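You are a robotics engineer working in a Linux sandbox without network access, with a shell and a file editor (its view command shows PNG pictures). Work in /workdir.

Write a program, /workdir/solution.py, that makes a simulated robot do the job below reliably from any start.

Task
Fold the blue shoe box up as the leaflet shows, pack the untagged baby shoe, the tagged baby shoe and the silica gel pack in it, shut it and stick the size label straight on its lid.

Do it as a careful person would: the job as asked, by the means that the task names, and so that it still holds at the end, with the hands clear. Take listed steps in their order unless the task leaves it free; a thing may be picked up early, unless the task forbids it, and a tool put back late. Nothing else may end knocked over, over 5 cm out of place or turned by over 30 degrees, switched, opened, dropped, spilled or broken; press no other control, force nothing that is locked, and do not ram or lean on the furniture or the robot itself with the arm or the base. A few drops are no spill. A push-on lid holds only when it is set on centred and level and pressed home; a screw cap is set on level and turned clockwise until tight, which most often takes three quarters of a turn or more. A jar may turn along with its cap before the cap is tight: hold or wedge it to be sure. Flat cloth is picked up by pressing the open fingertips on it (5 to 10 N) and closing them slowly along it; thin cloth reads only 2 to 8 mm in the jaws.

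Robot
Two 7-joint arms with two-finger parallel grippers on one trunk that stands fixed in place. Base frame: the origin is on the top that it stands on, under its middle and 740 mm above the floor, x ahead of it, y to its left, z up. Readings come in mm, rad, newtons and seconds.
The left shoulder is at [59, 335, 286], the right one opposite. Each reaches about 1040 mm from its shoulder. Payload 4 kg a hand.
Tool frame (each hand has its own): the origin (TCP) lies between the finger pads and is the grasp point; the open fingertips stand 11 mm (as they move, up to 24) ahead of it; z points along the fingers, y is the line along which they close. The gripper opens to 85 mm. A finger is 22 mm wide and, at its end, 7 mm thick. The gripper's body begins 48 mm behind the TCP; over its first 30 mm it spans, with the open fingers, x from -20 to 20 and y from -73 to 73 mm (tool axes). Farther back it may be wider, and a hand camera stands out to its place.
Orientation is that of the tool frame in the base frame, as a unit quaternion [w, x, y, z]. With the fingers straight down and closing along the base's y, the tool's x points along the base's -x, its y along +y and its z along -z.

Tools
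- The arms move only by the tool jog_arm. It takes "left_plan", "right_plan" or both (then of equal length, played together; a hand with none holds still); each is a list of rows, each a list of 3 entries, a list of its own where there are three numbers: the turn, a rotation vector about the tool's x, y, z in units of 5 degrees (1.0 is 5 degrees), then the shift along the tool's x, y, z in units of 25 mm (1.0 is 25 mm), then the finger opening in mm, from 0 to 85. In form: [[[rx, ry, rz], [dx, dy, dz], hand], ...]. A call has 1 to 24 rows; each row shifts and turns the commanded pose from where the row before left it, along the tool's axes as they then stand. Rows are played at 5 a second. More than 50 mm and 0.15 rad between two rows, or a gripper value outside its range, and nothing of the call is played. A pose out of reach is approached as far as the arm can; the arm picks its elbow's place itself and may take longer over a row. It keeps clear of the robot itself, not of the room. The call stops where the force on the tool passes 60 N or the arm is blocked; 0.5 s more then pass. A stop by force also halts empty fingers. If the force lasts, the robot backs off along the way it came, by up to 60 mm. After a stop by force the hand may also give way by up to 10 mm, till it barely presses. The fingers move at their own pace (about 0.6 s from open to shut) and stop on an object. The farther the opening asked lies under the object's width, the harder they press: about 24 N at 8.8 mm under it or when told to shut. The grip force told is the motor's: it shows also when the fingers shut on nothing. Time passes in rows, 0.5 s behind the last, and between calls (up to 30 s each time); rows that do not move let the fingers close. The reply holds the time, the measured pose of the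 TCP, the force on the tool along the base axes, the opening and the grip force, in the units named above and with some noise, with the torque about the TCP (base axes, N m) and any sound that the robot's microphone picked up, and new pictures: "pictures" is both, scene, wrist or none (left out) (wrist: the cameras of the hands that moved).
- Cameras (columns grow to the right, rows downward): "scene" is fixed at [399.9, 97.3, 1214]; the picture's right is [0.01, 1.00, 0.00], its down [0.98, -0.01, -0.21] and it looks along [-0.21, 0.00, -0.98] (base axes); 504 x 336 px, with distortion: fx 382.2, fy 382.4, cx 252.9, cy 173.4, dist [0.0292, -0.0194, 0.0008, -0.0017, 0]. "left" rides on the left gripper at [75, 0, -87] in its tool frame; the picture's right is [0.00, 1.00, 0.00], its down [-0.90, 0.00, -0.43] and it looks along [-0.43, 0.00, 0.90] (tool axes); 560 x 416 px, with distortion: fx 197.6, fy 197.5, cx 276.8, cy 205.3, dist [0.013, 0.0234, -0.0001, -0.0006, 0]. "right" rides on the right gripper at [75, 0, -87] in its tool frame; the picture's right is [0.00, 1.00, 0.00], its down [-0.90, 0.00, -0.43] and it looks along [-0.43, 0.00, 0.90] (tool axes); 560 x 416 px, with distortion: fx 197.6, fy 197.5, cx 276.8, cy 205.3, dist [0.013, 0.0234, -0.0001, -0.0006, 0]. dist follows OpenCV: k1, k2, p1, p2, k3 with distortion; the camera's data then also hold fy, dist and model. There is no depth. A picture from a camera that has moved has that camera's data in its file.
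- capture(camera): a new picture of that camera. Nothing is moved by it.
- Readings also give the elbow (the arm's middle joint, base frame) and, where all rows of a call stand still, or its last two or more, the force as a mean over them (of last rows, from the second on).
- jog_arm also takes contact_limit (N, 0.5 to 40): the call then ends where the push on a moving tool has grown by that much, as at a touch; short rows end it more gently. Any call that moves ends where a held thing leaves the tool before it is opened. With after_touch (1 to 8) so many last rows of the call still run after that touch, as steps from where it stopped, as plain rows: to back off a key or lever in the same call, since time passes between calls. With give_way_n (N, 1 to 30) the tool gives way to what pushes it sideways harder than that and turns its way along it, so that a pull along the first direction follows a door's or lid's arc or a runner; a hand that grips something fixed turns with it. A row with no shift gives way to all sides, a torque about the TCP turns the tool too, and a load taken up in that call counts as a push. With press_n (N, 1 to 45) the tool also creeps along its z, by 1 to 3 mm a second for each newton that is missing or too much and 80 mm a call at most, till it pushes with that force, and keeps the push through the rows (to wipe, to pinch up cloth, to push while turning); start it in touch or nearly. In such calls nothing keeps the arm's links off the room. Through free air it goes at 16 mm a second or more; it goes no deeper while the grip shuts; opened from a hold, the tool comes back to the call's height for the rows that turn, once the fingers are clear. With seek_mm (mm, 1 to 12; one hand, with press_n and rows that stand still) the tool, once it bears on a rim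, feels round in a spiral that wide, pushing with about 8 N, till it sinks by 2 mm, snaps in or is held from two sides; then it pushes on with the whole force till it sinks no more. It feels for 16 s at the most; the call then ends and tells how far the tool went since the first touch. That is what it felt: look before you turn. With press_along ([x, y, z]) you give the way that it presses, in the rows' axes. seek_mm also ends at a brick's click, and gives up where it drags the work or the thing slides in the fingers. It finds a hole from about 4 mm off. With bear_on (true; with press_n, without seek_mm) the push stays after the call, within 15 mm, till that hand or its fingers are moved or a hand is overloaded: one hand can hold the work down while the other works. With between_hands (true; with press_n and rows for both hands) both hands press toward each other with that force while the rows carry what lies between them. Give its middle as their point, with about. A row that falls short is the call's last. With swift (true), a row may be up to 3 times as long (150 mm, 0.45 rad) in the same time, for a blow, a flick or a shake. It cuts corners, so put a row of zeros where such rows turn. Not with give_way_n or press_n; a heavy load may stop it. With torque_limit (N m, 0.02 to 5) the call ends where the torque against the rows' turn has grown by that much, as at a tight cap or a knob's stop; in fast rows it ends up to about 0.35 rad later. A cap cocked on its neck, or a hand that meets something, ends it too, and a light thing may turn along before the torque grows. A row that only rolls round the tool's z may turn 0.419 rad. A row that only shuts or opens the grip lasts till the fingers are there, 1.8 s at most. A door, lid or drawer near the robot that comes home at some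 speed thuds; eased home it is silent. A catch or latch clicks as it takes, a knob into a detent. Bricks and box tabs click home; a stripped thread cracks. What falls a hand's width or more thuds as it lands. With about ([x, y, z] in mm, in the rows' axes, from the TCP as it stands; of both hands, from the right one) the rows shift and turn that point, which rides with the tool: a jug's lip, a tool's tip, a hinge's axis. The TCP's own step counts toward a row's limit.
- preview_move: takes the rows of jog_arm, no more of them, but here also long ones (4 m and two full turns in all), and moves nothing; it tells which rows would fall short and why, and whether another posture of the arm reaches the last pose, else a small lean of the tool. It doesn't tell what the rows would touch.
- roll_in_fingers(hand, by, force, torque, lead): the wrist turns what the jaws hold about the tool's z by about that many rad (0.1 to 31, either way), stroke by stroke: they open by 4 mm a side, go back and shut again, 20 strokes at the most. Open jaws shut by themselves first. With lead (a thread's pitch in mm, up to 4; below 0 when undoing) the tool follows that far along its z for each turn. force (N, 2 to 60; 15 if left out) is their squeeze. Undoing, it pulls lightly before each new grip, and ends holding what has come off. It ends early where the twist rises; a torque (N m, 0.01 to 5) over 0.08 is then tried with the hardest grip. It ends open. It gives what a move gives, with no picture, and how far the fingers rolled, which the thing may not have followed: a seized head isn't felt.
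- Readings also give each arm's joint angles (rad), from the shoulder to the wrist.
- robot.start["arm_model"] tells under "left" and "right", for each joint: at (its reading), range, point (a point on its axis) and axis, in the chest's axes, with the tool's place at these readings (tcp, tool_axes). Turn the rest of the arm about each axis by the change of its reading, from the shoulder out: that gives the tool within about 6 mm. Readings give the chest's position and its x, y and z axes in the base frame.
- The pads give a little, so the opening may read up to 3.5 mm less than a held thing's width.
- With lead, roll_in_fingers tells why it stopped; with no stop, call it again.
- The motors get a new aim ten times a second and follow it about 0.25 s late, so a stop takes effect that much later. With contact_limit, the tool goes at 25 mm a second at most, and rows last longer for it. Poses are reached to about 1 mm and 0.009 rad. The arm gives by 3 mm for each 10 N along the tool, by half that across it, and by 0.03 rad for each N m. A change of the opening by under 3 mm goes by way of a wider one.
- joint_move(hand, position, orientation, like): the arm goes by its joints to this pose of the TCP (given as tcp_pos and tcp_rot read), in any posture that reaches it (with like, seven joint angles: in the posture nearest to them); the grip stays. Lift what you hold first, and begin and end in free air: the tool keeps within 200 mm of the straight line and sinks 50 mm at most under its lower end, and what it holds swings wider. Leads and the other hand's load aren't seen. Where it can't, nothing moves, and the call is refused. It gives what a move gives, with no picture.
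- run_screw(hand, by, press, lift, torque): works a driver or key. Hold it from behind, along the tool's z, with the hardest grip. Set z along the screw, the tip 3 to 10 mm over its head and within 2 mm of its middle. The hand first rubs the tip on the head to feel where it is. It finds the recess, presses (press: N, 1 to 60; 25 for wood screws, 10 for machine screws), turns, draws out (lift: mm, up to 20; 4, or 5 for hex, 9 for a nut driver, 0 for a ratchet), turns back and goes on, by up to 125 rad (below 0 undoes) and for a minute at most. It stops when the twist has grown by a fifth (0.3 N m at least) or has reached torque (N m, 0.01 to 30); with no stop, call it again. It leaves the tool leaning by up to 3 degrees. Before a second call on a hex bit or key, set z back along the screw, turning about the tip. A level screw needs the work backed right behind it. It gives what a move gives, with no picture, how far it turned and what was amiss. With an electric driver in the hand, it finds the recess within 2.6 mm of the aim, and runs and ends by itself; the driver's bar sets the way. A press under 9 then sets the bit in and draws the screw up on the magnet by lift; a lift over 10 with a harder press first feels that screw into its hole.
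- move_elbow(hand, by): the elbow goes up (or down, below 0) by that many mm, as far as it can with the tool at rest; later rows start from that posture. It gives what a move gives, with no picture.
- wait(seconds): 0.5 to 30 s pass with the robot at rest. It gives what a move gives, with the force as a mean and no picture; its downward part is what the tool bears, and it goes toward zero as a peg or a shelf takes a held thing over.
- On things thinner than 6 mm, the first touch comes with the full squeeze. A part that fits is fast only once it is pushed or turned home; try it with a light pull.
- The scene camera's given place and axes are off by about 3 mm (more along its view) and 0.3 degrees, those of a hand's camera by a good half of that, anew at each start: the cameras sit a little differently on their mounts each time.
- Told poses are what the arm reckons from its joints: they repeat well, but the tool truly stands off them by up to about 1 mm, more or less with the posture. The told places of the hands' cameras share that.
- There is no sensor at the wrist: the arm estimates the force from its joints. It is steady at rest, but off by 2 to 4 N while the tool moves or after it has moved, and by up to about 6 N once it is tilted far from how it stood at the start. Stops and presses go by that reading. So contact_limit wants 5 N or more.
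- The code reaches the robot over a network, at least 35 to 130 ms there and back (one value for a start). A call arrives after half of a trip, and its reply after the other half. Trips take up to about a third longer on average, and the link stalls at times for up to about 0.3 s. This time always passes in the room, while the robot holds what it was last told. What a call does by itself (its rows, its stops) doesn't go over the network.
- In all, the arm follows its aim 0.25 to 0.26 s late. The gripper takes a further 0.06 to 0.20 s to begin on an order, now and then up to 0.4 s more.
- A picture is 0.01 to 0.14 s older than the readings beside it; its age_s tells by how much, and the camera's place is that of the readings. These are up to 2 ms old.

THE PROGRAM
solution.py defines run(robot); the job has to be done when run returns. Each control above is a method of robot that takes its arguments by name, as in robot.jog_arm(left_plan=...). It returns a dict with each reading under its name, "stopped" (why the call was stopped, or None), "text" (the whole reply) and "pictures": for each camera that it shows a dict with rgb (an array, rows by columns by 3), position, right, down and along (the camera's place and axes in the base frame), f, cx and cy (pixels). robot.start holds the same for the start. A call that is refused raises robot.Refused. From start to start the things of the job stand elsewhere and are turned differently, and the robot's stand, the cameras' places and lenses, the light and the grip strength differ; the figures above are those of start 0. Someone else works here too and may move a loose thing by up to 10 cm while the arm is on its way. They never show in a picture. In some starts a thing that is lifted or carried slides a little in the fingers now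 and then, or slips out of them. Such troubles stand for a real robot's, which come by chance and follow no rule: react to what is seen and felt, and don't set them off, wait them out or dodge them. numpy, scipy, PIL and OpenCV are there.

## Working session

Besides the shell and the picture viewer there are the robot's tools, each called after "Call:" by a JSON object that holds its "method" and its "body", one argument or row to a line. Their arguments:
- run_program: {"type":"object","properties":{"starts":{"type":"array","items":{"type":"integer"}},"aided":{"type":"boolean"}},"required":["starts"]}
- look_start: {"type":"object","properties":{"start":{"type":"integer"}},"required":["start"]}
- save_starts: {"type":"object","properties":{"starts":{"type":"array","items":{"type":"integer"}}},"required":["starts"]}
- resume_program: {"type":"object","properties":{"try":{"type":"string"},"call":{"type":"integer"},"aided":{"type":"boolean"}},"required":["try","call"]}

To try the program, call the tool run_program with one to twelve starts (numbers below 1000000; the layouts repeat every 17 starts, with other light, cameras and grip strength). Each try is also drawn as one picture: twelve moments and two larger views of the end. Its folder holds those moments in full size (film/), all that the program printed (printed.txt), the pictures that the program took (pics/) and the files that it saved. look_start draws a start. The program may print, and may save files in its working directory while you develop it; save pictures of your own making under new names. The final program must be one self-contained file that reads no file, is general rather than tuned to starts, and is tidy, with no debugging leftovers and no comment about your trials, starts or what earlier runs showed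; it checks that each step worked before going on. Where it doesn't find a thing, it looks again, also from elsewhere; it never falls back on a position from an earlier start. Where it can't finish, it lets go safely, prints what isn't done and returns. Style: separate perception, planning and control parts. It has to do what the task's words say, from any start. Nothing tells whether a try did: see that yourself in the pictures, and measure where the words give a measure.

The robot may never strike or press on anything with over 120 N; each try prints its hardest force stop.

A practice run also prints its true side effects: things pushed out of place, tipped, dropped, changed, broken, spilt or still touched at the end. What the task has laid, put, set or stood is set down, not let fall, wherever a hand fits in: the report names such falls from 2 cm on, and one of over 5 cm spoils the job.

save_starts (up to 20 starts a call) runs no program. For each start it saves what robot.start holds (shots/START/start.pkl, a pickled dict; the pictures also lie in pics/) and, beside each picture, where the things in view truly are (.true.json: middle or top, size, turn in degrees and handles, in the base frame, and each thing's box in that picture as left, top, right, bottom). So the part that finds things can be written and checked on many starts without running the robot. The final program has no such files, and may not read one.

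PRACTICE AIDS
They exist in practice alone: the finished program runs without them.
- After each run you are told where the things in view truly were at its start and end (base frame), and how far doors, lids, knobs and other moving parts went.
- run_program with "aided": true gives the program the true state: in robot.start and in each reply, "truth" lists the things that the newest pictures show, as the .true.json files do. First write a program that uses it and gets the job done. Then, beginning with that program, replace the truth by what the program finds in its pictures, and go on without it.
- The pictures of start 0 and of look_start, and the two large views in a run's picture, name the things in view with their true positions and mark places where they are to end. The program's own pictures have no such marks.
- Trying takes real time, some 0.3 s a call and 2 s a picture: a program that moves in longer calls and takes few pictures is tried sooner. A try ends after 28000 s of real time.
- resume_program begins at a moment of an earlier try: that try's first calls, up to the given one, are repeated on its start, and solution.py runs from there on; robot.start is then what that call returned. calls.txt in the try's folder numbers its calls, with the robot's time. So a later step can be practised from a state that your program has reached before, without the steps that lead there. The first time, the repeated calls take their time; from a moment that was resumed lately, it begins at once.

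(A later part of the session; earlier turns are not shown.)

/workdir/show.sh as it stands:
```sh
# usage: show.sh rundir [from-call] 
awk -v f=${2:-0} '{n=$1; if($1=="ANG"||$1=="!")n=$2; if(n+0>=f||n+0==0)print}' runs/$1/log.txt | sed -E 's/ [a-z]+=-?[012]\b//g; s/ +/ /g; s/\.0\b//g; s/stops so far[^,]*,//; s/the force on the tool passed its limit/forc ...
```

```bash
cd /workdir; cat src/z3.py src/m.py; cat geo.py
```

```text
def front(x,A,Bh,s):
    wp=x.wp; RA=lean(90+90*s,15)@lean(90,6)@down(-90); e=Edge(x,(45*s,-66.5),-90,74.5,90-90*s)
    x.go({A:[wp((-22*s,20,150),RA,0),wp((-22*s,20,15),RA)],Bh:e.above()},quiet=1)
    x.go({A:[wp((-22*s,20,-5),RA,step=6)]})
    e.stage1(Bh)
    e=Edge(x,(80*s,-66.5),-90,74.5,90-90*s)
    over=lambda t,**k:e.P(60*cos(t)+1.5*sin(t),1.5+60*sin(t)-1.5*cos(t),0,**k)
    x.go({Bh:[e.P(83,45,20)]+e.ramp()+[e.P(-10,58,0,step=15)]+[over(t) for t in (110,120,130,136,142,148,154)]},pic='scene')
    x.wait(12)
    x.go({Bh:[over(t) for t in (140,125,110,95)]+[e.C(0,64,40,n=2)]},pic='scene')
    x.go({Bh:[e.C(0,64,0,n=3)]})
    x.go({A:[wp((-22*s,20,60),RA),wp((-150*s,105,130),RA)]},quiet=1)
def latch(x,A,k):
    e=Edge(x,(0,-5),90-90*k,0,-90); c=x.clicks
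    for w in (8.7,8.0,9.2,7.5):
        for z,ww in ((33,14),(33,w),(20,w),(9,w),(30,w)):
            x.go({A:[e.C(104.5,z,ww,n=3)]},pic='scene' if z==9 else None,soft=True)
        if x.clicks>c: return
    raise RuntimeError('no click')

def front_ear(x,A,k):
    wp=x.wp; R0=down(-90); out=90-90*k
    c=lambda f,r=42,o=15:(k*(105+r*cos(f)+o*sin(f)),-67.5+r*sin(f)-o*cos(f))
    Rf=lambda f:lean(90,8*min(1,max(0,(f-60)/90)))@lean(out,25)@R0
    x.go({A:[wp((*c(0,42,32),110),Rf(0),0),wp((*c(0,42,32),16),Rf(0))]+[wp((*c(f),16),Rf(f)) for f in range(0,151,15)]+[wp((*c(162),15),Rf(170),n=4)]},pic='scene')
    x.go({A:[wp((*c(f),15),Rf(f)) for f in (145,130,115,100,85,70)]+[wp((*c(70,42,25),95),Rf(70)),wp((k*200,0,110),lean(out,12)@R0)]},pic='scene')
def back(x,A,Bh,s):
    wp=x.wp; k=-s; RB=down(90-90*s); e=Edge(x,(105*k,97),90-90*k,63,90); RP=lean(-90,15)@down(-90); T=x.T_back
    x.go({Bh:[wp((80*s,-66.5,64),RB,25,tip=False,n=2),wp((80*s,-66.5,95),RB,25),wp((50*s,28,95),RP,0),wp((50*s,28,12),RP),wp((50*s,28,-3),RP,step=6)],A:e.above()})
    e.stage1(A)
    at=lambda *a,**kw:earpose(x,k,*a,**kw)
    x.go({A:e.ramp()+[e.C(0,56,20,n=2),at(0,90),at(0,90,w=0,n=3)]})
    x.go({A:[at(t,90) for t in (3,7,12,18,25,33,41,48)]})
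    x.go({A:[at(t,e) for t,e in ((55,85),(62,78),(68,71),(74,64),(79,58),(85,55),(T,55))]},pic='scene'); need(x,'back wall',75)
    x.go({A:[at(T,55,dz=-9,step=4)]})
    x.go({Bh:[wp((50*s,28,10),RP,step=6),wp((60*s,20,100),RP),wp((170*s,-60,130),RP)]},pic='scene')
def roll(x,A,k):
    e=Edge(x,(0,-5),90-90*k,0,-90)
    I=lambda u,z,l,w,**kw:x.wp((k*u,-5,z),lean(e.az,l)@e.R0,w,-e.side,**kw)
    x.go({A:[I(235,95,15,0),I(175,95,15,0,step=20),I(135,105,15,0,step=15),I(105,110,12,0,step=15)]},quiet=1)
    x.go({A:[I(84,104,8,0,step=12),I(70,92,0,0,step=12),I(66,82,-8,0,n=3)]},quiet=1)
    x.go({A:[I(66,82,-8,w) for w in range(6,73,6)]+[I(66,80,0,72),I(66,78,8,72)]},pic='scene')
    if x.early: P=[(66,78,12,62),(66,77,12,53),(66,76,12,45),(66,72,10,44),(66,66,8,44),(67,60,6,43),(69,54,4,41),(72,48,2,38),(76,43,0,34)]
    else: P=[(66,72,8,66),(66,66,8,60),(67,60,6,54),(69,54,4,48),(72,48,2,42),(76,43,0,36)]
    x.go({A:[I(*p) for p in P[:-3]]},pic='scene',soft=True)
    x.go({A:[I(*p) for p in P[-3:]]},pic='scene',soft=True)
    x.go({A:[I(*p) for p in[(80,39,0,30),(85,36,0,25),(90,34,0,20),(95,33,0,15)]]},pic='scene',soft=True)

def stage1(s,h,top=50,pre=None):
    x=s.x; L=s.L
    for attempt in range(3):
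        want=8+2.5*attempt; d=L-7
        x.go({h:[s.P(L+9,-.7,6,step=6),s.P(d,-.7,6,step=5)]},quiet=1)
        for i in range(4):
            p,R=x.meas(h); edge=d+(x.B.T@(p-x.cmd[h][0]))@s.d; f=(x.B.T@x.F(h))@s.d; x.p('  edge %.1f d %.1f f %.1f fz %.1f'%(edge,d,f,x.F(h)[2]))
            gap=want/1.55-(edge-d)
            if gap<.8: break
            d-=gap+.5; x.go({h:[s.P(d,-.7,6,step=5)]},quiet=1)
        pre=edge-d; off=edge-L
        r=lambda t:L-np.interp(t,[0,12,40,70],[pre,pre+1.5,pre+1.5,5])
        arc=[s.P(off+r(t)*cos(t),r(t)*sin(t),6) for t in (1.5,3.5,6,10,15,21,28,35,42,50,58) if t<=top]
        x.go({h:arc[:6]})
        if np.linalg.norm(x.meas(h)[0]-x.cmd[h][0])>2.5: break
        x.go({h:[s.P(L+9,25,6)]},pic='scene')
    else: raise RuntimeError('edge')
    x.go({h:arc[6:]+[s.P((L+16)*cos(top-5),(L+16)*sin(top-5),10),s.P(L+9,45,20)]},quiet=1)
Edge.stage1=stage1
def front_ear(x,A,k):
    R=down(90-90*k); side=-1 if R[1,1]>0 else 1
    O=lambda u,v,w,z=46,**kw:x.wp((k*u,v,z),R,w,side,**kw)
    x.go({A:[O(140,-196,56,120),O(136,-196,56),O(138,-125,56,step=25),O(134,-82,58,step=15),O(108,-82,58,step=12),O(106,-68.5,45,n=2),O(72,-68.5,45,step=12),O(72,-68.5,30),O(72,-68.5,16,n=4)]},pic='scene')
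    x.go({A:[O(72,-68.5,30),O(72,-68.5,45,n=2),O(104,-68.5,45,step=12),O(130,-78,54,step=12),O(134,-78,54,120)]},pic='scene')
def plunge(x,A,k,top=14):
    e=Edge(x,(0,-5),90-90*k,0,-90); C=lambda z,w,**kw:e.C(109.8-w/2,z,w,**kw); c=x.clicks
    x.go({A:[C(z,w) for z,w in ((58,33),(50,32),(43,31),(37,30))]},pic='scene',soft=True)
    x.go({A:[C(z,w) for z,w in ((32,30),(27,29),(22,28),(top+2,27))]},pic='scene',soft=True)
    x.go({A:[C(top+2,w,n=2) for w in (23.5,20,16.5)]},pic='scene',soft=True)
    x.go({A:[C(top,w,n=2) for w in (13,)]+[e.C(104.5,top-3,9,n=3)]},pic='scene',soft=True)
    x.go({A:[e.C(104.5,33,9,n=3)]},pic='scene',soft=True)
    for w in (8.7,8.0,9.2,7.5):
        x.go({A:[e.C(104.5,33,14,n=3),e.C(104.5,20,13,n=2),e.C(104.5,14,w,n=2),e.C(104.5,9,w,n=2)]},pic='scene',soft=True)
        x.go({A:[e.C(104.5,33,w,n=3)]},pic='scene',soft=True)
        if x.clicks>c: return
    raise RuntimeError('no click')
_roll=roll; _latch=latch
def roll(x,A,k):
    if not x.plunge: return _roll(x,A,k)
    e=Edge(x,(0,-5),90-90*k,0,-90)
    I=lambda u,z,l,w,**kw:x.wp((k*u,-5,z),lean(e.az,l)@e.R0,w,-e.side,**kw)
    x.go({A:[I(235,95,15,0),I(175,95,15,0,step=20),I(135,105,15,0,step=15),I(105,110,12,0,step=15),I(84,104,8,0,step=12),I(70,92,0,0,step=12),I(66,82,-8,0,n=3)]},quiet=1)
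    x.go({A:[I(66,82,-8,w) for w in range(6,73,6)]+[I(66,80,0,72),I(66,78,8,72)]},quiet=1)
    x.go({A:[I(*p) for p in [(66,78,12,62),(66,77,12,53),(66,76,12,45),(66,72,10,44),(66,66,8,44),(67,60,6,43),(69,54,4,41),(72,48,2,38),(76,43,0,34)]]},pic='scene',soft=True)
def latch(x,A,k): return plunge(x,A,k) if x.plunge else _latch(x,A,k)
def front_ear(x,A,k):
    wp=x.wp; R0=down(-90); out=90-90*k; x.frame()
    c=lambda f,r=42,o=15:(k*(105+r*cos(f)+o*sin(f)),-67.5+r*sin(f)-o*cos(f))
    Rf=lambda f:lean(90,8*min(1,max(0,(f-60)/90)))@lean(out,25)@R0
    x.go({A:[wp((*c(-40,50,30),110),Rf(0),0),wp((*c(-40,50,30),16),Rf(0))]+[wp((*c(f),16),Rf(f)) for f in list(range(-30,121,15))+[105,90,75,60]]+[wp((*c(60,42,28),100),Rf(60))]},pic='scene')
    R=down(90-90*k); side=-1 if R[1,1]>0 else 1
    O=lambda u,v,w,z=46,**kw:x.wp((k*u,v,z),R,w,side,**kw)
    x.go({A:[O(165,-84,58,110),O(165,-84,58),O(108,-84,58,step=12),O(106,-68.5,45,n=2),O(72,-68.5,45,step=12),O(72,-68.5,30),O(72,-68.5,16,n=4)]},pic='scene')
    x.go({A:[O(72,-68.5,30),O(72,-68.5,45,n=2),O(104,-68.5,45,step=12),O(130,-78,54,step=12),O(134,-78,54,120)]},pic='scene'); need(x,SIDE[k]+' front ear',70); x.frame()
_raise=raise_side
def raise_side(x,A,k): _raise(x,A,k); need(x,SIDE[k]+' outer wall',35); x.frame()
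roll=_roll
def latch(x,A,k):
    e=Edge(x,(0,-5),90-90*k,0,-90); C=lambda z,w,**kw:e.C(min(104.5,109.8-w/2),z,w,**kw); c=x.clicks
    for z in (15,11,19,9):
        x.go({A:[C(36,14.5,n=3),C(z,14.5,step=8)]},pic='scene',soft=True)
        x.go({A:[C(z,w,n=2) for w in (11,7.5,4,0,0)]},pic='scene',soft=True)
        x.go({A:[C(34,0,n=3)]},soft=True,quiet=1)
        if x.clicks>c: break
    else: raise RuntimeError('no click')
    x.go({A:[C(34,14,n=3),C(34,10.5,n=2),C(10,10.5,step=8)]},pic='scene',soft=True)
    x.go({A:[C(34,10.5,n=3)]},pic='scene',soft=True)
def run(robot):
    x=X(robot); var={1190:0,915:1,1533:2,1021:3}.get(int(robot.start['pictures']['scene']['position'][0]),4)
    x.early=True; x.T_back=94; x.plunge=var!=0
    try:
        fold(x)
        if var in (2,): pack(x)
        shut(x)
    except RuntimeError as e: x.p('ABORT',e)
import numpy as np, math, cv2
from scipy.spatial.transform import Rotation as Rot
exec(open('src/ylib.py').read())
def _mir(p,k): return [(k*u,v) for u,v in p]
PAN={'floor':(None,None,None,[(108,-66.5),(108,66.5),(-108,66.5),(-108,-66.5)]),
 'fw':('floor',(0,-66.5),(0,-1),[(105,-66.5),(105,-141),(-105,-141),(-105,-66.5)]),
 'bw':('floor',(0,66.5),(0,1),[(105,66.5),(105,142),(-105,142),(-105,66.5)]),
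 'l':('bw',(0,142),(0,1),[(97,142),(97,271),(-97,271),(-97,142)]),
 'tf':('l',(0,271),(0,1),[(93,271),(93,341),(-93,341),(-93,271)])}
for k,c in((1,'r'),(-1,'l')):
    ear=[(105,69),(168,69),(168,123),(143,137),(105,139)]
    PAN[c+'fe']=('fw',(105*k,0),(k,0),[(k*u,-v) for u,v in ear]); PAN[c+'be']=('bw',(105*k,0),(k,0),_mir(ear,k))
    PAN[c+'lw']=('l',(97*k,0),(k,0),_mir([(97,144),(130,160),(145,175),(164,200),(164,243),(97,267)],k))
    PAN[c+'ow']=('floor',(108*k,0),(k,0),_mir([(108,-67.5),(183,-67.5),(183,67.5),(108,67.5)],k))
    PAN[c+'wt']=(c+'ow',(183*k,0),(k,0),_mir([(183,-65),(190,-65),(190,65),(183,65)],k))
    PAN[c+'iw']=(c+'wt',(190*k,0),(k,0),_mir([(190,-63.5),(264,-61),(264,61),(190,63.5)],k))
def frames(a):
    T={'floor':(np.eye(3),V(0,0,0))}
    for n,(par,H,d,_) in PAN.items():
        if par is None: continue
        R=Rot.from_rotvec(math.radians(a.get(n,0))*V(d[1],-d[0],0)).as_matrix(); H=V(*H,1.5); R0,t0=T[par]
        T[n]=(R0@R,R0@(H-R@H)+t0)
    return T
def boxpts(x,y,h,st=4):
    g=np.stack(np.meshgrid(*[np.linspace(a,b,max(2,int(abs(b-a)/st)+1)) for a,b in(x,y,h)]),-1).reshape(-1,3); return g*[1,1,-1]
def seg(a,b,hx,st=3):
    n=int(np.hypot(a[0]-b[0],a[1]-b[1])/st)+2
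    return np.array([(x,a[0]+(b[0]-a[0])*t,-(a[1]+(b[1]-a[1])*t)) for t in np.linspace(0,1,n) for x in np.linspace(-hx,hx,7)])
FIX={'palm':boxpts((-20,20),(-30,30),(48,100),5),'cam':boxpts((65,100),(-22,22),(83,112),5),'block':boxpts((-56,-30),(-20,20),(83,120),5),'white':boxpts((38,82),(-46,46),(140,170),7),
 'body':np.array([(r*cos(a),r*sin(a),-h) for h in range(95,330,8) for a in range(0,360,12) for r in [38 if h<150 else 46]])}
def hand(w):
    t=-ahead(w); y=w/2; K=np.interp(w,[0,85],[62,73]); out=dict(FIX)
    pad=np.vstack([seg((y,t),(y,t+37),11),seg((y,t),(y+7,t),11),seg((y+7,t),(y+13,t+15),11),seg((y+13,t+15),(y+13,t+33),11)])
    kn=np.vstack([seg((y+13,t+33),(y+31,t+45),14),seg((y+31,t+45),(K,60),14),seg((K,60),(38,100),18),seg((y+3,t+43),(13,57),18)])
    for s,c in((1,'+'),(-1,'-')): out['pad'+c]=pad*[1,s,1]; out['kn'+c]=kn*[1,s,1]
    return out
def pdist(P,poly):
    q=np.array(poly,float); d=np.full(len(P),1e9); ins=np.ones(len(P),bool); a_=q; b_=np.roll(q,-1,0); sg=np.sign(np.sum(a_[:,0]*b_[:,1]-a_[:,1]*b_[:,0]))
    for a,b in zip(a_,b_):
        e=b-a; r=P[:,:2]-a; t=np.clip(r@e/(e@e),0,1); d=np.minimum(d,np.linalg.norm(r-t[:,None]*e,axis=1)); ins&=sg*(e[0]*r[:,1]-e[1]*r[:,0])>=0
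    return np.hypot(np.where(ins,0,d),P[:,2]-1.5)-1.5
def pose(k,w):
    w=w if k['w'] is None else k['w']; return k['p']-k['R']@V(0,k['side']*w/2,ahead(w) if k['tip'] else 0),k['R'],w
def clear(k,a,w=0,lim=6):
    p,R,w=pose(k,w); T=frames(a); out=[]
    for hn,pts in hand(w).items():
        P=p+pts@R.T
        if P[:,2].min()<lim+3: out.append('%s/table %.0f'%(hn,P[:,2].min()))
        for n,(R0,t0) in T.items():
            d=pdist((P-t0)@R0,PAN[n][3]).min()
            if d<lim: out.append('%s/%s %.0f'%(hn,n,d))
    return ', '.join(out)
def draw(items,a,name='a',sc=1.5):
    "items: list of (waypoint,w); three views"
    ims=[]
    for ax,(i,j,xr,yr) in enumerate([(0,2,(-300,300),(-10,330)),(1,2,(-220,220),(-10,330)),(0,1,(-300,300),(-170,170))]):
        im=np.full((int((yr[1]-yr[0])*sc),int((xr[1]-xr[0])*sc),3),255,np.uint8); px=lambda P:np.stack([(P[:,i]-xr[0])*sc,(yr[1]-P[:,j])*sc],1).astype(int)
        for m,(k,w) in enumerate(items):
            p,R,w=pose(k,w)
            for hn,pts in hand(w).items():
                for q in px(p+pts@R.T): cv2.circle(im,tuple(map(int,q)),0,(0,0,220) if 'pad' in hn else [(60,60,60),(0,140,0),(160,0,160)][m%3],-1)
        for n,(R0,t0) in frames(a).items(): cv2.polylines(im,[px(np.array([(u,v,1.5) for u,v in PAN[n][3]])@R0.T+t0)],True,(255,100,0),2)
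        ims.append(im)
    top=np.hstack(ims[:2]); bot=np.full((ims[2].shape[0],top.shape[1],3),255,np.uint8); bot[:,:ims[2].shape[1]]=ims[2]
    cv2.imwrite('v/%s.png'%name,np.vstack([top,bot]))
class Dummy:
    wp=X.wp
x=Dummy(); wp=x.wp
```

```bash
cd /workdir; sh show.sh 050_start50 26 | head -70; echo; tail -32 runs/049_start50/calls.txt | cut -c1-150; ls runs/050_start50/pics | tr '\n' ' '
```

```text
 edge 71.7 d 67.5 f 5.4 fz 1.1
 edge 70.8 d 66 f 7.9 fz 1.1
 edge 69.9 d 67.5 f 5.8 fz 0.3
 edge 69 d 62.7 f 11.5 fz 1.7
 edge 67.7 d 67.5 f 2.8 fz 0.8
 edge 66.1 d 58.9 f 12.3 fz 1
 edge 65.7 d 57.2 f 14.5 fz 0.9
 edge 58.4 d 56 f 4.1 fz -2
 edge 57.3 d 52.8 f 7.6 fz -0.9
27 t65 r err [-4.4 1. -0.5] F [-5.3 1.5 -0.9] w 56
29 t73 r err [ 2.6 -0.7 1. ] F [ 3.9 0.3 -3. ] w 3.2
30 t76 r err [ 0.7 -1.1 -0.4] F [ 1.5 -0.5 -3.7] w 2.8
31 t79 r err [-0.5 -0.7 6.6] F [0.6 6.1 8.7] w 3.6
 ANG 31 bw=86 fw=84 lbe=56 lfe=-5 box [421, 60, 3] 90 1
32 t80 r err [-0.5 -0.4 12.5] F [-2.4 8.4 22.1] w 4.1
33 t83 l err [0.8 0. 1.5] F [-2.4 1.3 0.9] w 0
 ANG 33 bw=85 fw=84 lbe=56 lfe=-5 rfe=-5 box [421, 61, 2] 90 0
35 t89 l err [ 0.9 -0.2 0.6] F [-0.2 0.5 0.4] w 0
 ANG 35 bw=85 fw~=84 lbe=56 lfe=-5 rbe=169 box [423, 61, 2] 89 0
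36 t92 l err [ 0.2 -0.3 0.1] F [-2.3 -0.6 2. ] w 0
 ANG 36 bw=85 fw~=84 lbe=56 lfe=-5 rfe=-5 box [423, 61, 2] 89 0
37 t97 l err [0.4 0.3 0.8] F [-1.9 -0.1 3.4] w 0
 ANG 37 bw~=85 fw~=85 lbe=56 lfe=-5 rbe=91 rfe=54 box [423, 61, 2] 89 0
39 t104 l err [ 0.9 0.3 -0. ] F [-4.1 -0.1 -0.2] w 16.4
 ANG 39 bw~=85 fw=89 lbe=56 lfe=-5 rbe=91 rfe=163 box [423, 61, 2] 89 0
40 t107 l err [ 1.3 -0.3 0.6] F [-2.1 -0.3 0.2] w 53.6
 ANG 40 bw=85 fw~=85 lbe=56 lfe=-5 rbe=91 rfe=85 box [423, 61, 2] 89 0
41 t112 l err [ 0.8 -0.5 -0.1] F [-1.8 -1.4 1.3] w 54.7
 edge 77.8 d 72 f 10.4 fz 2.6
43 t116 l err [ 6.5 -0.5 1.7] F [10.1 -0.2 4.3] w 56.4
45 t121 l err [0.9 0.1 0.5] F [-0.7 0.3 1.5] w 55.2
 ANG 45 bw~=85 fw~=85 lbe=57 lfe=-5 rbe=91 rfe=85 riw=58 row=14 rwt=14 box [423, 61, 2] 89 0
46 t123 l err [ 0.3 -0.5 1.9] F [-0.3 1.8 3.8] w 12.5
 ANG 46 bw~=85 fw~=85 lbe=57 lfe=-5 rfe=85 riw=62 row=59 rwt=8 box [423, 61, 2] 89 0
47 t126 l err [-0.4 -0.3 1.3] F [-1.6 0.4 1.6] w 0
 ANG 47 bw=86 fw~=85 lbe=57 lfe=-5 riw=36 box [423, 61, 2] 89 0
50 t135 l err [ 0.4 -0.9 1.5] F [-0.5 1. 3.6] w 72.4
 ANG 50 bw~=85 fw~=84 lbe=57 lfe=-5 rbe=91 rfe=85 riw=107 row=36 rwt=9 box [423, 61, 2] 89 0
51 t137 l err [ 9.4 -1.8 14.7] F [16.4 8.2 35.5] w 46.3
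 ANG 51 bw~=85 fw~=86 lbe=57 lfe=-5 rbe=133 rfe=133 riw=109 row=52 rwt=10 box [424, 61, 2] 89 0
52 t138 l err [-1.2 -3.8 6.5] F [-4.5 -1. 12.5] w 38.8
 ANG 52 bw~=85 fw~=86 lbe=57 lfe=-5 rbe=143 rfe=144 riw=110 row=57 rwt=9 box [424, 61, 2] 89 0
53 t140 l err [-1. -2.7 9.8] F [-0.2 4.3 22.5] w 35.6
 ANG 53 bw~=85 fw~=80 lbe=57 lfe=-5 rbe=94 rfe=108 riw=111 row=46 rwt=9 box [424, 61, 2] 89 0
 ! 54 ['stopped in row 5 (left hand): force at 71 N 
55 t141 l err [0. 0. 0.] F [-0.2 2.8 9.1] w 35.1
 ANG 55 bw~=87 fw~=77 lbe=56 lfe=-5 rbe=83 rfe=98 riw=111 row=41 rwt=8 box [424, 61, 3] 89 1
 ! 56 ['stopped in row 3 (left hand): force at 91 N 
57 t143 l err [0. 0. 0.] F [-0.2 1.3 9.8] w 35.1
 ANG 57 bw~=87 fw~=77 lbe=56 lfe=-5 rbe=84 rfe=97 riw=111 row=43 rwt=8 box [424, 62, 3] 89 1
 ! 58 ['stopped in row 3 (left hand): force at 80 N 
 ! 60 ['stopped in row 4 (left hand): force at 74 N 
61 t148 l err [0. 0. 0.] F [-0.3 2.7 12.3] w 35.1
 ANG 61 bw~=87 fw~=77 lbe=55 lfe=-5 rbe=84 rfe=93 riw=111 row=42 rwt=8 box [424, 62, 3] 90 1
 ! 62 ['stopped in row 2 (left hand): force at 67 N 
63 t150 l err [0. 0. 0.] F [-1.1 3. 10.7] w 35.1
 ANG 63 bw~=87 fw~=78 lbe=55 lfe=-5 rbe=84 rfe=94 riw=111 row=42 rwt=8 box [424, 62, 3] 90 1
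 ! 64 ['stopped in row 3 (left hand): force at 78 N 
 ! 66 ['stopped in row 4 (left hand): force at 74 N 
67 t154 l err [0. 0. 0.] F [-1.2 3.9 11.3] w 35.1
 ANG 67 bw~=87 fw~=78 lbe=54 lfe=-5 rbe=84 rfe=93 riw=110 row=43 rwt=8 box [423, 62, 2] 91 1
 ! 68 ['stopped in row 3 (left hand): force at 90 N 
69 t156 l err [0. 0. 0.] F [-0.7 2.8 13.1] w 35.1
 ANG 69 bw~=87 fw~=78 lbe=54 lfe=-5 rbe=84 rfe=94 riw=110 row=43 rwt=8 box [423, 63, 2] 91 1
 ! 70 ['stopped in row 3 (left hand): force at 78 N 
 ! 72 ['stopped in row 4 (left hand): force at 77 N 
73 t161 l err [0. 0. 0.] F [-1.7 4.4 13.3] w 35.1
 ANG 73 bw~=87 fw~=77 lbe=54 lfe=-5 rbe=82 rfe=92 riw=110 row=42 rwt=8 box [422, 63, 2] 92 1
 ! 74 ['stopped in row 2 (left hand): force at 66 N 
75 t163 l err [0. 0. 0.] F [-1.2 2.3 9.3] w 35.1

70 190.3 s jog_arm
71 192.7 s jog_arm
72 195.7 s jog_arm
73 198.3 s jog_arm
74 201.3 s jog_arm
75 205.7 s jog_arm
76 209.5 s jog_arm
77 211.9 s jog_arm
78 213.5 s jog_arm
79 214.5 s jog_arm
80 215.9 s jog_arm
81 218.2 s jog_arm
82 220.4 s jog_arm
83 221.4 s jog_arm
84 222.6 s jog_arm
85 225.2 s jog_arm
86 226.5 s jog_arm
87 230.5 s jog_arm
88 233.1 s jog_arm
89 233.2 s capture
90 238.4 s jog_arm
91 242.7 s jog_arm
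92 245.3 s jog_arm
93 249.7 s jog_arm
94 253.7 s jog_arm
95 260.6 s jog_arm
96 263.2 s jog_arm
97 268.8 s jog_arm
98 271.4 s jog_arm
99 274.1 s jog_arm
100 275.9 s jog_arm
101 276.0 s capture
000_left.json 000_left.png 000_right.json 000_right.png 000_scene.json 000_scene.png 009_scene.json 009_scene.png 013_scene.json 013_scene.png 020_scene.json 020_scene.png 023_scene.json 023_scene.png 026_scene.json 026_scene.png 038_scene.json 038_scene.png 040_scene.json 040_scene.png 043_scene.json 043_scene.png 044_scene.json 044_scene.png 045_scene.json 045_scene.png 048_scene.json 048_scene.png 049_scene.json 049_scene.png 055_scene.json 055_scene.png 056_scene.json 056_scene.png 057_scene.json 057_scene.png 060_scene.json 060_scene.png 061_scene.json 061_scene.png 062_scene.json 062_scene.png 063_scene.json 063_scene.png 064_scene.json 064_scene.png 066_scene.json 066_scene.png 070_scene.json 070_scene.png 072_scene.json 072_scene.png 076_scene.json 076_scene.png 078_scene.json 078_scene.png 082_scene.json 082_scene.png 084_scene.json 084_scene.png 
```

```bash
cd /workdir; sh show.sh 049_start50 26 | head -150; cat tools.py
```

```text
 edge 72.5 d 67.5 f 6.6 fz 0.9
 edge 71.1 d 67.5 f 6 fz 1
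 edge 70 d 63.9 f 10 fz 0.7
 edge 58.1 d 56 f 1.8 fz -0.1
 edge 57.2 d 52.5 f 6.2 fz 1.2
26 t72 r err [ 0.2 -0.1 12.7] F [-2.3 8.1 23.7] w 4.1
27 t75 l err [1. 0.1 0.9] F [-2. -0.8 0.4] w 0
 ANG 27 bw=86 fw=85 lbe=56 lfe=-8 rfe=-8 box [421, 61, 2] 90 0
29 t82 l err [ 0.1 -0.2 1.1] F [-0.8 -0. 2.2] w 0
 ANG 29 bw=86 fw~=85 lbe=56 lfe=-8 rbe=169 box [423, 61, 2] 89 0
30 t83 l err [0.4 0.1 0.9] F [-1.2 0.6 1.8] w 0
 ANG 30 bw=86 fw~=85 lbe=56 lfe=-8 rfe=-8 box [423, 61, 2] 89 0
31 t88 l err [ 0.4 -0.3 0.9] F [-0.6 -0. 2.1] w 0
 ANG 31 bw~=87 fw~=85 lbe=56 lfe=-8 rbe=91 rfe=53 box [423, 61, 2] 89 0
33 t95 l err [ 0.8 -0.8 0.8] F [-0.5 0.3 -1.2] w 15.5
 ANG 33 bw~=87 fw=88 lbe=56 lfe=-8 rbe=91 rfe=164 box [423, 61, 2] 89 0
34 t98 l err [ 1.3 -0.5 1.2] F [-1.9 -1. 0. ] w 54
 ANG 34 bw=86 fw~=86 lbe=56 lfe=-8 rbe=91 rfe=87 box [423, 62, 2] 89 0
35 t102 l err [ 1.1 -0.1 0.5] F [-2.1 -0.4 0.7] w 54.7
 edge 77.4 d 72 f 8 fz 0.9
37 t106 l err [6.1 0.1 1.1] F [9.9 1.9 3.5] w 56.4
39 t111 l err [0.5 0.3 0.4] F [ 0.5 -0.6 0.1] w 55.2
 ANG 39 bw~=87 fw~=86 lbe=56 lfe=-8 rbe=91 rfe=87 riw=58 row=15 rwt=14 box [423, 61, 2] 90 0
40 t114 l err [ 2.3 -0.5 4.2] F [ 3.4 1.5 10.6] w 14.4
 ANG 40 bw~=87 fw~=86 lbe=56 lfe=-8 rfe=87 riw=47 row=66 rwt=7 box [423, 61, 2] 89 0
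41 t117 l err [-0.1 -0. 0.1] F [-0.9 0.2 2.3] w 0
 ANG 41 bw=87 fw~=86 lbe=56 lfe=-8 riw=33 box [423, 61, 2] 89 0
44 t128 l err [ 0.5 -0.6 -0.1] F [-0.5 0.8 3.8] w 34
 ANG 44 bw~=87 fw~=85 lbe=56 lfe=-8 rbe=90 rfe=90 riw=134 row=90 rwt=9 box [423, 62, 2] 89 0
45 t130 l err [ 0.7 -0.8 3. ] F [0.6 0. 8.6] w 30.8
 ANG 45 bw~=87 fw~=85 lbe=56 lfe=-8 rbe=90 rfe=90 riw=134 row=90 rwt=25 box [423, 62, 2] 89 0
46 t131 l err [ 0.6 -1.5 17.6] F [ 4.2 4.7 41.3] w 28.4
 ANG 46 bw~=87 fw~=85 lbe=56 lfe=-8 rbe=90 rfe=90 riw=131 row=90 rwt=32 box [423, 62, 2] 89 0
47 t134 l err [-0.8 -2. 16.8] F [-0.5 6.7 38.9] w 18.3
 ANG 47 bw~=87 fw~=85 lbe=56 lfe=-8 rbe=90 rfe=90 riw=126 row=90 rwt=46 box [424, 62, 2] 89 0
 ! 48 ['heard: click, click', 'stopped in row 5 (left hand): the held thing left the tool
50 t138 l err [-0.7 -2.2 17.8] F [ 3.3 9.2 45.8] w 10.4
 ANG 50 bw~=87 fw~=85 lbe=56 lfe=-8 rbe=90 rfe=90 riw=87 row=90 rwt=93 box [423, 61, 2] 90 0
51 t140 l err [-0.5 -0.9 -1.2] F [3.9 1.6 1.1] w 10.4
 ANG 51 bw~=87 fw~=86 lbe=56 lfe=-8 rbe=90 rfe=90 riw=89 row=90 rwt=91 box [423, 61, 2] 90 0
 ! 52 ['stopped in row 9 (left hand): the held thing left the tool
54 t144 l err [-0.3 -2.2 19.9] F [ 6.6 7. 47.9] w 9.9
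 ANG 54 bw~=87 fw~=85 lbe=56 lfe=-8 rbe=90 rfe=90 riw=88 row=90 rwt=92 box [424, 61, 2] 89 0
55 t146 l err [ 0.5 -1.5 -2.9] F [ 1.6 -3.6 -3.8] w 9.7
 ANG 55 bw~=87 fw~=86 lbe=56 lfe=-8 rbe=90 rfe=90 riw=88 row=90 rwt=92 box [424, 61, 2] 89 0
56 t148 l err [ 0.5 0.2 -0.8] F [ 1.9 -0.2 0.3] w 9.7
57 t154 r err [-0.1 -0.7 -2.4] F [ 4.6 -0.5 -0.7] w 23.9
 ANG 57 bw~=85 fw~=86 lbe=49 lfe=-46 rbe=90 rfe=90 riw=90 row=90 rwt=90 box [423, 60, 2] 89 0
58 t159 r err [ 1.3 -1.1 -1.5] F [ 2.4 -2.4 -3.6] w 0
 ANG 58 bw=85 fw=86 rbe=90 rfe=90 riw=90 row=90 rwt=90 box [423, 60, 2] 89 0
59 t160 l err [-0.2 0.4 -0.6] F [-2.9 -1. 4.6] w 9.7 r err [ 1.3 -0.7 -0.9] F [ 1.6 -1.5 -1.7] w 0
 ANG 59 bw=85 fw=86 rbe=90 rfe=90 riw=90 row=90 rwt=90 box [324, 59, 2] 90 0
60 t161 l err [-0.6 0.9 2.3] F [-3.2 3.4 13.6] w 9.7
61 t165 r err [ 0.2 -1.1 -1.5] F [ 4.3 0.8 -1.7] w 0
 ANG 61 bw=85 fw~=86 lbe=161 rbe=90 rfe=90 riw=90 row=90 rwt=90 box [323, 59, 2] 90 0
63 t172 r err [ 0.8 -1. -1.4] F [ 2.6 -0.9 0.1] w 0
 ANG 63 bw=85 fw=85 lfe=53 rbe=90 rfe=90 riw=90 row=90 rwt=90 box [324, 59, 2] 90 0
65 t179 r err [ 0.5 -1. -2.8] F [ 3.3 1.3 -0.4] w 15.5
 ANG 65 bw=85 fw=89 lbe=85 lfe=164 rbe=90 rfe=90 riw=90 row=90 rwt=90 box [325, 59, 2] 90 0
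66 t182 r err [ 1. -1.1 -2.2] F [ 1.9 0.6 -2.5] w 53.6
 ANG 66 bw=85 fw=89 lfe=86 rbe=90 rfe=90 riw=90 row=90 rwt=90 box [324, 59, 2] 90 0
67 t186 r err [-0.4 -0.1 -0.7] F [ 2.5 -1.1 -3.8] w 55.6
 edge 75.9 d 72 f 6.8 fz 0.7
 edge 75 d 70.3 f 8.4 fz 1.2
70 t190 r err [-4.4 1.9 -1.5] F [-8.7 1.4 0.2] w 56.8
72 t196 r err [ 0.2 -1. -1. ] F [-0.7 2.1 -2.8] w 56
 ANG 72 bw~=85 fw~=89 lbe=85 lfe=86 liw=57 low=15 lwt=14 rbe=90 rfe=90 riw=91 row=90 rwt=90 box [325, 60, 2] 90 0
73 t198 r err [ 0.6 -1.1 4.2] F [-1.4 3. 12.7] w 14
 ANG 73 bw~=85 fw~=89 lfe=88 liw=35 low=74 lwt=3 rbe=90 rfe=90 riw=91 row=90 rwt=90 box [325, 60, 2] 90 0
74 t201 r err [ 2.3 -0.9 -1. ] F [ 2.9 0. -2. ] w 0
 ANG 74 bw=85 fw=89 liw=35 rbe=90 rfe=90 riw=91 row=90 rwt=90 box [325, 59, 2] 90 0
77 t212 r err [ 0.7 -0.7 -1.3] F [ 1.2 -0.7 -0.7] w 33.6
 ANG 77 bw~=84 fw~=89 lbe=90 lfe=90 liw=135 low=90 lwt=9 rbe=90 rfe=90 riw=91 row=90 rwt=89 box [324, 60, 2] 90 0
 ! 78 ['stopped in row 4 (right hand): the held thing left the tool
79 t214 r err [ 0.2 -0.7 2.6] F [-0.6 -1.8 3.6] w 30.8
 ANG 79 bw~=85 fw~=89 lbe=90 lfe=90 liw=132 low=90 lwt=28 rbe=90 rfe=90 riw=91 row=90 rwt=89 box [324, 60, 2] 90 0
80 t216 r err [ 0.7 -1.7 17.7] F [-7.9 2.3 36.8] w 29.3
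 ANG 80 bw~=85 fw~=89 lbe=90 lfe=90 liw=130 low=90 lwt=33 rbe=90 rfe=90 riw=91 row=90 rwt=89 box [325, 60, 2] 90 0
81 t218 r err [ 2.1 -1.8 16.6] F [-2.5 1.2 34.2] w 18.3
 ANG 81 bw~=85 fw~=89 lbe=90 lfe=90 liw=125 low=90 lwt=46 rbe=90 rfe=90 riw=91 row=90 rwt=89 box [325, 61, 2] 90 0
 ! 82 ['heard: click, click', 'stopped in row 5 (right hand): the held thing left the tool
83 t221 r err [ 1.4 -2.2 17.9] F [-6.3 3.5 41.7] w 10.4
 ANG 83 bw~=85 fw~=89 lbe=90 lfe=90 liw=90 low=90 lwt=91 rbe=90 rfe=90 riw=91 row=90 rwt=89 box [324, 61, 2] 90 0
84 t223 r err [ 0.6 -0.7 -2.2] F [ 2. -2.1 -4. ] w 9.7
 ANG 84 bw~=85 fw~=89 lbe=90 lfe=90 liw=90 low=90 lwt=90 rbe=90 rfe=90 riw=91 row=90 rwt=89 box [324, 61, 2] 90 0
85 t225 r err [ 0.9 -1.7 19.7] F [-7.8 6.8 46.6] w 9.9
 ANG 85 bw~=85 fw~=89 lbe=90 lfe=90 liw=90 low=90 lwt=91 rbe=90 rfe=90 riw=91 row=90 rwt=89 box [325, 61, 2] 90 0
86 t226 r err [ 0.7 -0.6 -1.6] F [ 1.4 0. -4.5] w 9.7
 ANG 86 bw~=85 fw~=89 lbe=90 lfe=90 liw=90 low=90 lwt=90 rbe=90 rfe=90 riw=91 row=90 rwt=89 box [324, 61, 2] 90 0
87 t230 r err [-0.5 -0.5 -1. ] F [ 0.8 1. -0.6] w 84.8
 ANG 87 bw=85 fw=89 rbe=90 rfe=90 riw=91 row=90 rwt=89 box [325, 60, 2] 90 0
88 t233 l err [ 0.5 -0.1 0.6] F [-1.8 -0.1 1. ] w 85.3
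 ANG 88 bw~=85 fw~=89 lbe=90 lfe=90 liw=90 low=90 lwt=90 box [325, 60, 2] 90 0
 ANG 89 bw~=85 fw~=89 lbe=90 lfe=90 liw=90 low=90 lwt=90 box [325, 60, 2] 90 0
90 t238 r err [-0.4 1.1 -2.7] F [-1.7 -0.3 -1.7] w 7.6
91 t243 r err [ 1. -0.9 -0.8] F [ 2.6 0.3 -3.4] w 7.6
 ANG 91 bw=85 fw=89 liw=90 rbe=90 rfe=90 riw=91 row=90 rwt=88 box [325, 60, 2] 90 0
92 t245 r err [ 0.6 0.3 -0.9] F [ 1.6 -0.2 -1.4] w 18.3
 ANG 92 bw=85 fw=89 lwt=90 riw=91 rwt=88 box [325, 60, 2] 90 0
untagged baby shoe [-17. 22. 34.] 179 0
96 t263 l err [-2. -2.4 2.7] F [-1.4 0.6 0.8] w 7.1
97 t269 l err [-0.4 -1.1 1.6] F [-2.9 0.8 1.3] w 7.1
 ANG 97 bw=85 fw=89 liw=90 low=90 lwt=90 rbe=90 rfe=90 riw=91 row=90 rwt=88 box [325, 60, 2] 90 0
98 t271 l err [-0.5 -0.6 1.5] F [-1.6 -0.4 1.5] w 18.1
 ANG 98 bw=85 fw=89 lwt=90 rwt=88 box [325, 60, 2] 90 0
tagged baby shoe [-21. -36. 34.] -178 0
 ! 100 ['left hand out of reach, approached as far as the arm can: row 6 (row 6: the arm would meet the other arm; short by 17 mm and 0 rad)']
 ANG 101 bw=85 lbe=90 liw=90 low=90 lwt=90 box [325, 60, 2] 90 0
ABORT stop
import json,cv2,numpy as np,glob,pickle
def load(png):
    c=json.load(open(png[:-4]+'.json'))
    for k in ['position','right','down','along','dist']: c[k]=np.array(c[k],float)
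    c['rgb']=cv2.imread(png)[:,:,::-1].copy(); return c
def project(c,P):
    d=np.asarray(P,float)-c['position']
    z=d@c['along']; x=d@c['right']/z; y=d@c['down']/z
    k1,k2,p1,p2,k3=c['dist']; r2=x*x+y*y; f=1+k1*r2+k2*r2*r2+k3*r2**3
    xd=x*f+2*p1*x*y+p2*(r2+2*x*x); yd=y*f+p1*(r2+2*y*y)+2*p2*x*y
    u=c['f']*xd+c['cx']; v=c['fy']*yd+c['cy']
    bad=(z<=1)|(r2>5)
    return np.stack([np.where(bad,-1e4,u),np.where(bad,-1e4,v)],-1)
def rectify(c,o,ex,ey,xr,yr,s=2):
    xs=np.arange(xr[0],xr[1],1/s); ys=np.arange(yr[1],yr[0],-1/s)
    X,Y=np.meshgrid(xs,ys)
    P=np.array(o,float)+X[...,None]*np.array(ex)+Y[...,None]*np.array(ey)
    uv=project(c,P).astype(np.float32)
    return cv2.remap(c['rgb'],uv[...,0],uv[...,1],cv2.INTER_CUBIC)
def grid(im,xr,yr,s,step=20):
    im=im.copy(); ov=im.copy()
    for x in range(int(np.ceil(xr[0]/step))*step,int(xr[1]),step):
        px=int((x-xr[0])*s); cv2.line(ov,(px,0),(px,im.shape[0]),(255,0,0),1); cv2.putText(im,str(x),(px-10,10),0,0.35,(255,255,0),1)
    for y in range(int(np.ceil(yr[0]/step))*step,int(yr[1]),step):
        py=int((yr[1]-y)*s); cv2.line(ov,(0,py),(im.shape[1],py),(255,0,0),1); cv2.putText(im,str(y),(0,py+4),0,0.35,(255,255,0),1)
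    return cv2.addWeighted(im,0.75,ov,0.25,0)
def save(n,im): cv2.imwrite('v/'+n+'.png',im[:,:,::-1])
def sheet(files,out='v/a.png',cols=3,scale=1.0,rot=False):
    ims=[]
    for f in files:
        im=cv2.imread(f)
        if rot and 'scene' not in f: im=cv2.rotate(im,cv2.ROTATE_180)
        im=cv2.resize(im,(int(560*scale),int(416*scale)),interpolation=cv2.INTER_AREA if scale<1 else cv2.INTER_CUBIC)
        cv2.putText(im,f.split('/')[-1][:-4],(5,15),0,0.5,(0,0,255),2); ims.append(im)
    while len(ims)%cols: ims.append(ims[0]*0)
    cv2.imwrite(out,np.vstack([np.hstack(ims[i:i+cols]) for i in range(0,len(ims),cols)]))
```

```bash
cd /workdir; for r in runs/04[3-9]_start* runs/050_start{33,67}; do echo "== $r"; grep -n -B0 "" $r/log.txt | sed -E 's/^[0-9]+://' | awk '/rwt=[4-9][0-9]|lwt=[4-9][0-9]|click| w (8|9|10|11|12|13|14)\.[0-9]$/' | sed -E 's/.*ANG ([0-9]+).* (liw=[0-9]+ low=[0-9]+ lwt=[0-9]+).*/   \2/; s/.*ANG ([0-9]+).* (riw=[0-9]+ row=[0-9]+ rwt=[0-9]+).*/   \2/; s/\[ */[/g; s/ +/ /g; s/.*(click[, click]*).*/CLK(\1)/; s/([0-9]+) t[0-9]+ [lr] err \[[^ ]+ [^ ]+ ([^ ]+) ?\] F \[[^ ]+ [^ ]+ ([^ ]+) ?\] w (.*)/\1:e\2,w\4/; s/[lr]iw=([0-9]+) [lr]ow=([0-9]+) [lr]wt=([0-9]+)/(\1,\3)/' | grep -v ANG | grep -v err | head -40| tr '\n' ' ' | cut -c1-700; echo; done
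```

```text
== runs/043_start16
56:e7.1,w9.6 

== runs/044_start16
33:e4.1,w14.8 41:e7.4,w10.0 42:e12.7,w10.4 43:e22.6,w9.6  (114,65) 44:e2.1,w9.6 45:e0.3,w14.4 46:e0.2,w9.2 47:e11.6,w9.2 48:e21.4,w9.6  (100,80) CLK(click) 50:e0.8,w9.6 51:e-1.5,w14.4 52:e-1.5,w10.4 54:e10.4,w10.4 55:e20.6,w10.8  (93,88) 56:e0.5,w10.4 57:e-2.3,w14.4 58:e-1.6,w9.6 59:e10.2,w9.6 60:e20.7,w9.6  (92,88) 61:e0.2,w9.6 CLK(click) 

== runs/044_start33

== runs/044_start50

== runs/044_start67

== runs/045_start16

== runs/045_start33

== runs/045_start50

== runs/045_start67

== runs/046_start16
33:e2.7,w14.8 

== runs/046_start33
33:e4.7,w14.7 

== runs/046_start50
33:e4.9,w14.4 

== runs/047_start16
33:e5.3,w13.6 43:e3.9,w11.2 44:e12.7,w10.8 45:e22.5,w10.4  (113,66) 46:e2.,w10.0 47:e0.4,w14.4 48:e0.4,w9.6 49:e13.3,w9.6 50:e23.6,w9.6  (117,63) 51:e2.6,w9.6 52:e0.1,w14.4 53:e0.1,w10.0 54:e11.6,w10.0 CLK(click) 55:e21.,w10.4  (99,81) 57:e0.4,w9.6 58:e-1.4,w9.6  (105,75) 62:e1.4,w9.2  (105,75)  (106,74) 72:e15.4,w10.0  (107,73) 80:e15.7,w14.4 81:e15.7,w8.4 82:e16.2,w8.4 83:e18.8,w8.8 84:e16.,w8.4 85:e16.6,w13.6 90:e15.3,w14.0 91:e16.4,w8.4 92:e15.9,w8.4 93:e18.7,w8.4 94:e16.5,w8.4 95:e16.8,w14.4 CLK(click) 

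== runs/047_start33
41:e6.6,w14.7 42:e3.9,w10.8 43:e12.7,w9.9 44:e22.6,w9.9  (114,65) 45:e2.1,w9.7 46:e-0.2,w14.5 47:e-0.2,w9.2 48:e11.5,w9.2 CLK(click) 53:e20.4,w9.2  (89,91) 54:e0.1,w9.7 55:e-0.8,w9.7  (95,85) 59:e1.7,w9.7  (95,85)  (96,84) 69:e14.,w10.3 76:e14.,w14.7  (97,83) 77:e14.3,w14.7 78:e14.2,w9.7 79:e14.5,w9.7 80:e18.6,w9.7 81:e14.3,w9.7 82:e14.5,w13.6 87:e14.1,w14.5 88:e14.,w8.7 89:e14.2,w8.7 90:e18.6,w8.7 91:e14.,w8.7 92:e14.,w13.6 CLK(click) 

== runs/047_start50
33:e6.2,w13.6 43:e13.4,w12.5 44:e23.1,w10.8  (122,56) 45:e2.6,w10.4 46:e0.7,w14.4 47:e0.7,w9.2 48:e13.4,w9.2 49:e23.7,w9.2  (119,61) 50:e2.7,w9.2 51:e0.5,w14.4 52:e1.,w9.9 53:e11.5,w9.9 54:e21.2,w10.4  (104,76) CLK(click) 55:e0.7,w9.7 56:e1.3,w9.7  (104,76) 60:e4.2,w9.2  (104,76)  (105,75) 70:e11.6,w9.2 77:e11.8,w14.4  (106,74) 78:e12.1,w14.4 79:e12.,w8.4 80:e12.1,w8.4 81:e18.,w8.8 82:e11.9,w8.4 83:e12.6,w13.6 84:e12.4,w8.4 85:e12.2,w8.4 86:e17.8,w8.4 87:e12.,w8.4 88:e12.2,w14.4 89:e12.2,w8.8 90:e12.5,w8.8 91:e17.8,w8.8 

== runs/047_start67

== runs/048_start16
36:e0.3,w10.0 44:e0.1,w14.0 45:e0.3,w8.4 46:e7.4,w8.8 47:e18.,w9.6 48:e0.7,w8.4 49:e0.4,w14.4 52:e18.1,w8.0 54:e0.5,w14.0 55:e0.6,w10.0 56:e7.5,w10.0 57:e18.2,w10.4 60:e-0.1,w9.2 61:e0.6,w14.4 64:e18.3,w8.4 CLK(click) 

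== runs/048_start33
37:e0.5,w9.7 47:e16.1,w9.2 51:e18.1,w8.1 54:e-0.4,w8.5 59:e18.2,w10.8 62:e0.3,w8.7 CLK(click) 

== runs/048_start50
38:e1.4,w10.4 48:e15.6,w8.8 52:e17.6,w8.8 56:e17.6,w8.0 60:e17.7,w9.2 61:e0.2,w8.8 62:e17.6,w8.0 CLK(click) 

== runs/048_start67
41:e0.8,w10.5 53:e17.8,w8.9 57:e17.6,w8.9 64:e0.8,w9.2 CLK(click) 

== runs/049_start16
36:e3.,w14.0 43:e2.9,w12.0 44:e2.,w14.8 45:e0.7,w9.2 46:e13.5,w9.2 47:e23.1,w9.2  (113,67) 48:e1.8,w9.2 49:e0.,w14.4 50:e0.1,w9.2 51:e13.,w9.2 CLK(click) 52:e21.4,w9.2  (99,81) 53:e0.4,w9.2 54:e-0.2,w9.6  (0,1) 58:e2.6,w9.6  (101,79) 63:e-0.1,w14.0  (102,78)  (57,14) 72:e5.2,w14.0  (103,78)  (103,77)  (104,77)  (134,9)  (127,42) 81:e4.5,w13.2 82:e3.4,w9.6 CLK(click) 84:e10.2,w9.2 85:e20.6,w9.6  (93,87) 86:e0.2,w9.6  (104,75)  (104,75) 

== runs/049_start33
36:e1.9,w14.5  (125,40) 45:e0.9,w12.4  (125,52)  (104,71) 47:e-0.4,w9.7  (112,68) 48:e22.4,w11.5  (109,69) 49:e-0.5,w9.2  (112,68) 50:e22.2,w11.5  (109,69) 53:e-0.1,w9.2  (113,66) 54:e22.3,w11.5  (108,70) 55:e-1.2,w9.7  (111,69) CLK(click) 

== runs/049_start50
40:e4.2,w14.4  (126,46) CLK(click) 50:e17.8,w10.4  (87,93) 51:e-1.2,w10.4  (89,91) 54:e19.9,w9.9  (88,92) 55:e-2.9,w9.7  (88,92) 56:e-0.8,w9.7  (90,90) 60:e2.3,w9.7  (90,90)  (90,90)  (57,14) 73:e4.2,w14.0  (91,90)  (135,9)  (132,28)  (130,33)  (125,46) CLK(click) 83:e17.9,w10.4  (90,91) 84:e-2.2,w9.7  (90,90) 85:e19.7,w9.9  (90,91) 86:e-1.6,w9.7  (90,90)  (91,88)  (90,90) 

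== runs/049_start67
41:e4.6,w14.3  (93,75)  (97,75)  (104,71) 50:e-1.5,w9.2  (111,69) 51:e21.7,w11.6  (108,70) 52:e-0.7,w9.2  (111,69) 53:e21.8,w11.1  (109,70) 54:e-1.6,w9.2  (111,69) 55:e21.7,w11.6  (108,70) 58:e-0.8,w9.2  (113,67) 59:e21.8,w10.8  (109,69) 60:e-1.7,w9.2  (110,70) CLK(click) 

== runs/050_start33
36:e2.2,w14.5  (112,61) CLK(click) 51:e15.4,w9.7  (99,81) 53:e19.4,w12.0  (86,94) 54:e-2.7,w11.3  (86,93) 55:e-0.6,w9.7  (88,92) 59:e2.5,w9.7  (89,92)  (89,91)  (62,13)  (89,91)  (89,91)  (89,91)  (132,8)  (131,35)  (118,55) 83:e16.7,w9.7  (114,66)  (103,72) 86:e20.,w14.5  (106,70)  (104,71) 89:e12.3,w12.0  (109,70)  (103,72)  (104,71) CLK(click) 

== runs/050_start67
46:e4.,w14.3 53:e2.5,w11.1  (103,71) 59:e15.7,w9.7  (107,74)  (104,72) 62:e19.4,w11.9  (108,70) 64:e11.7,w14.9  (105,71) 65:e12.,w9.7  (108,72) 67:e21.5,w14.9  (104,71) 68:e21.5,w11.9  (108,70) CLK(click) 
```

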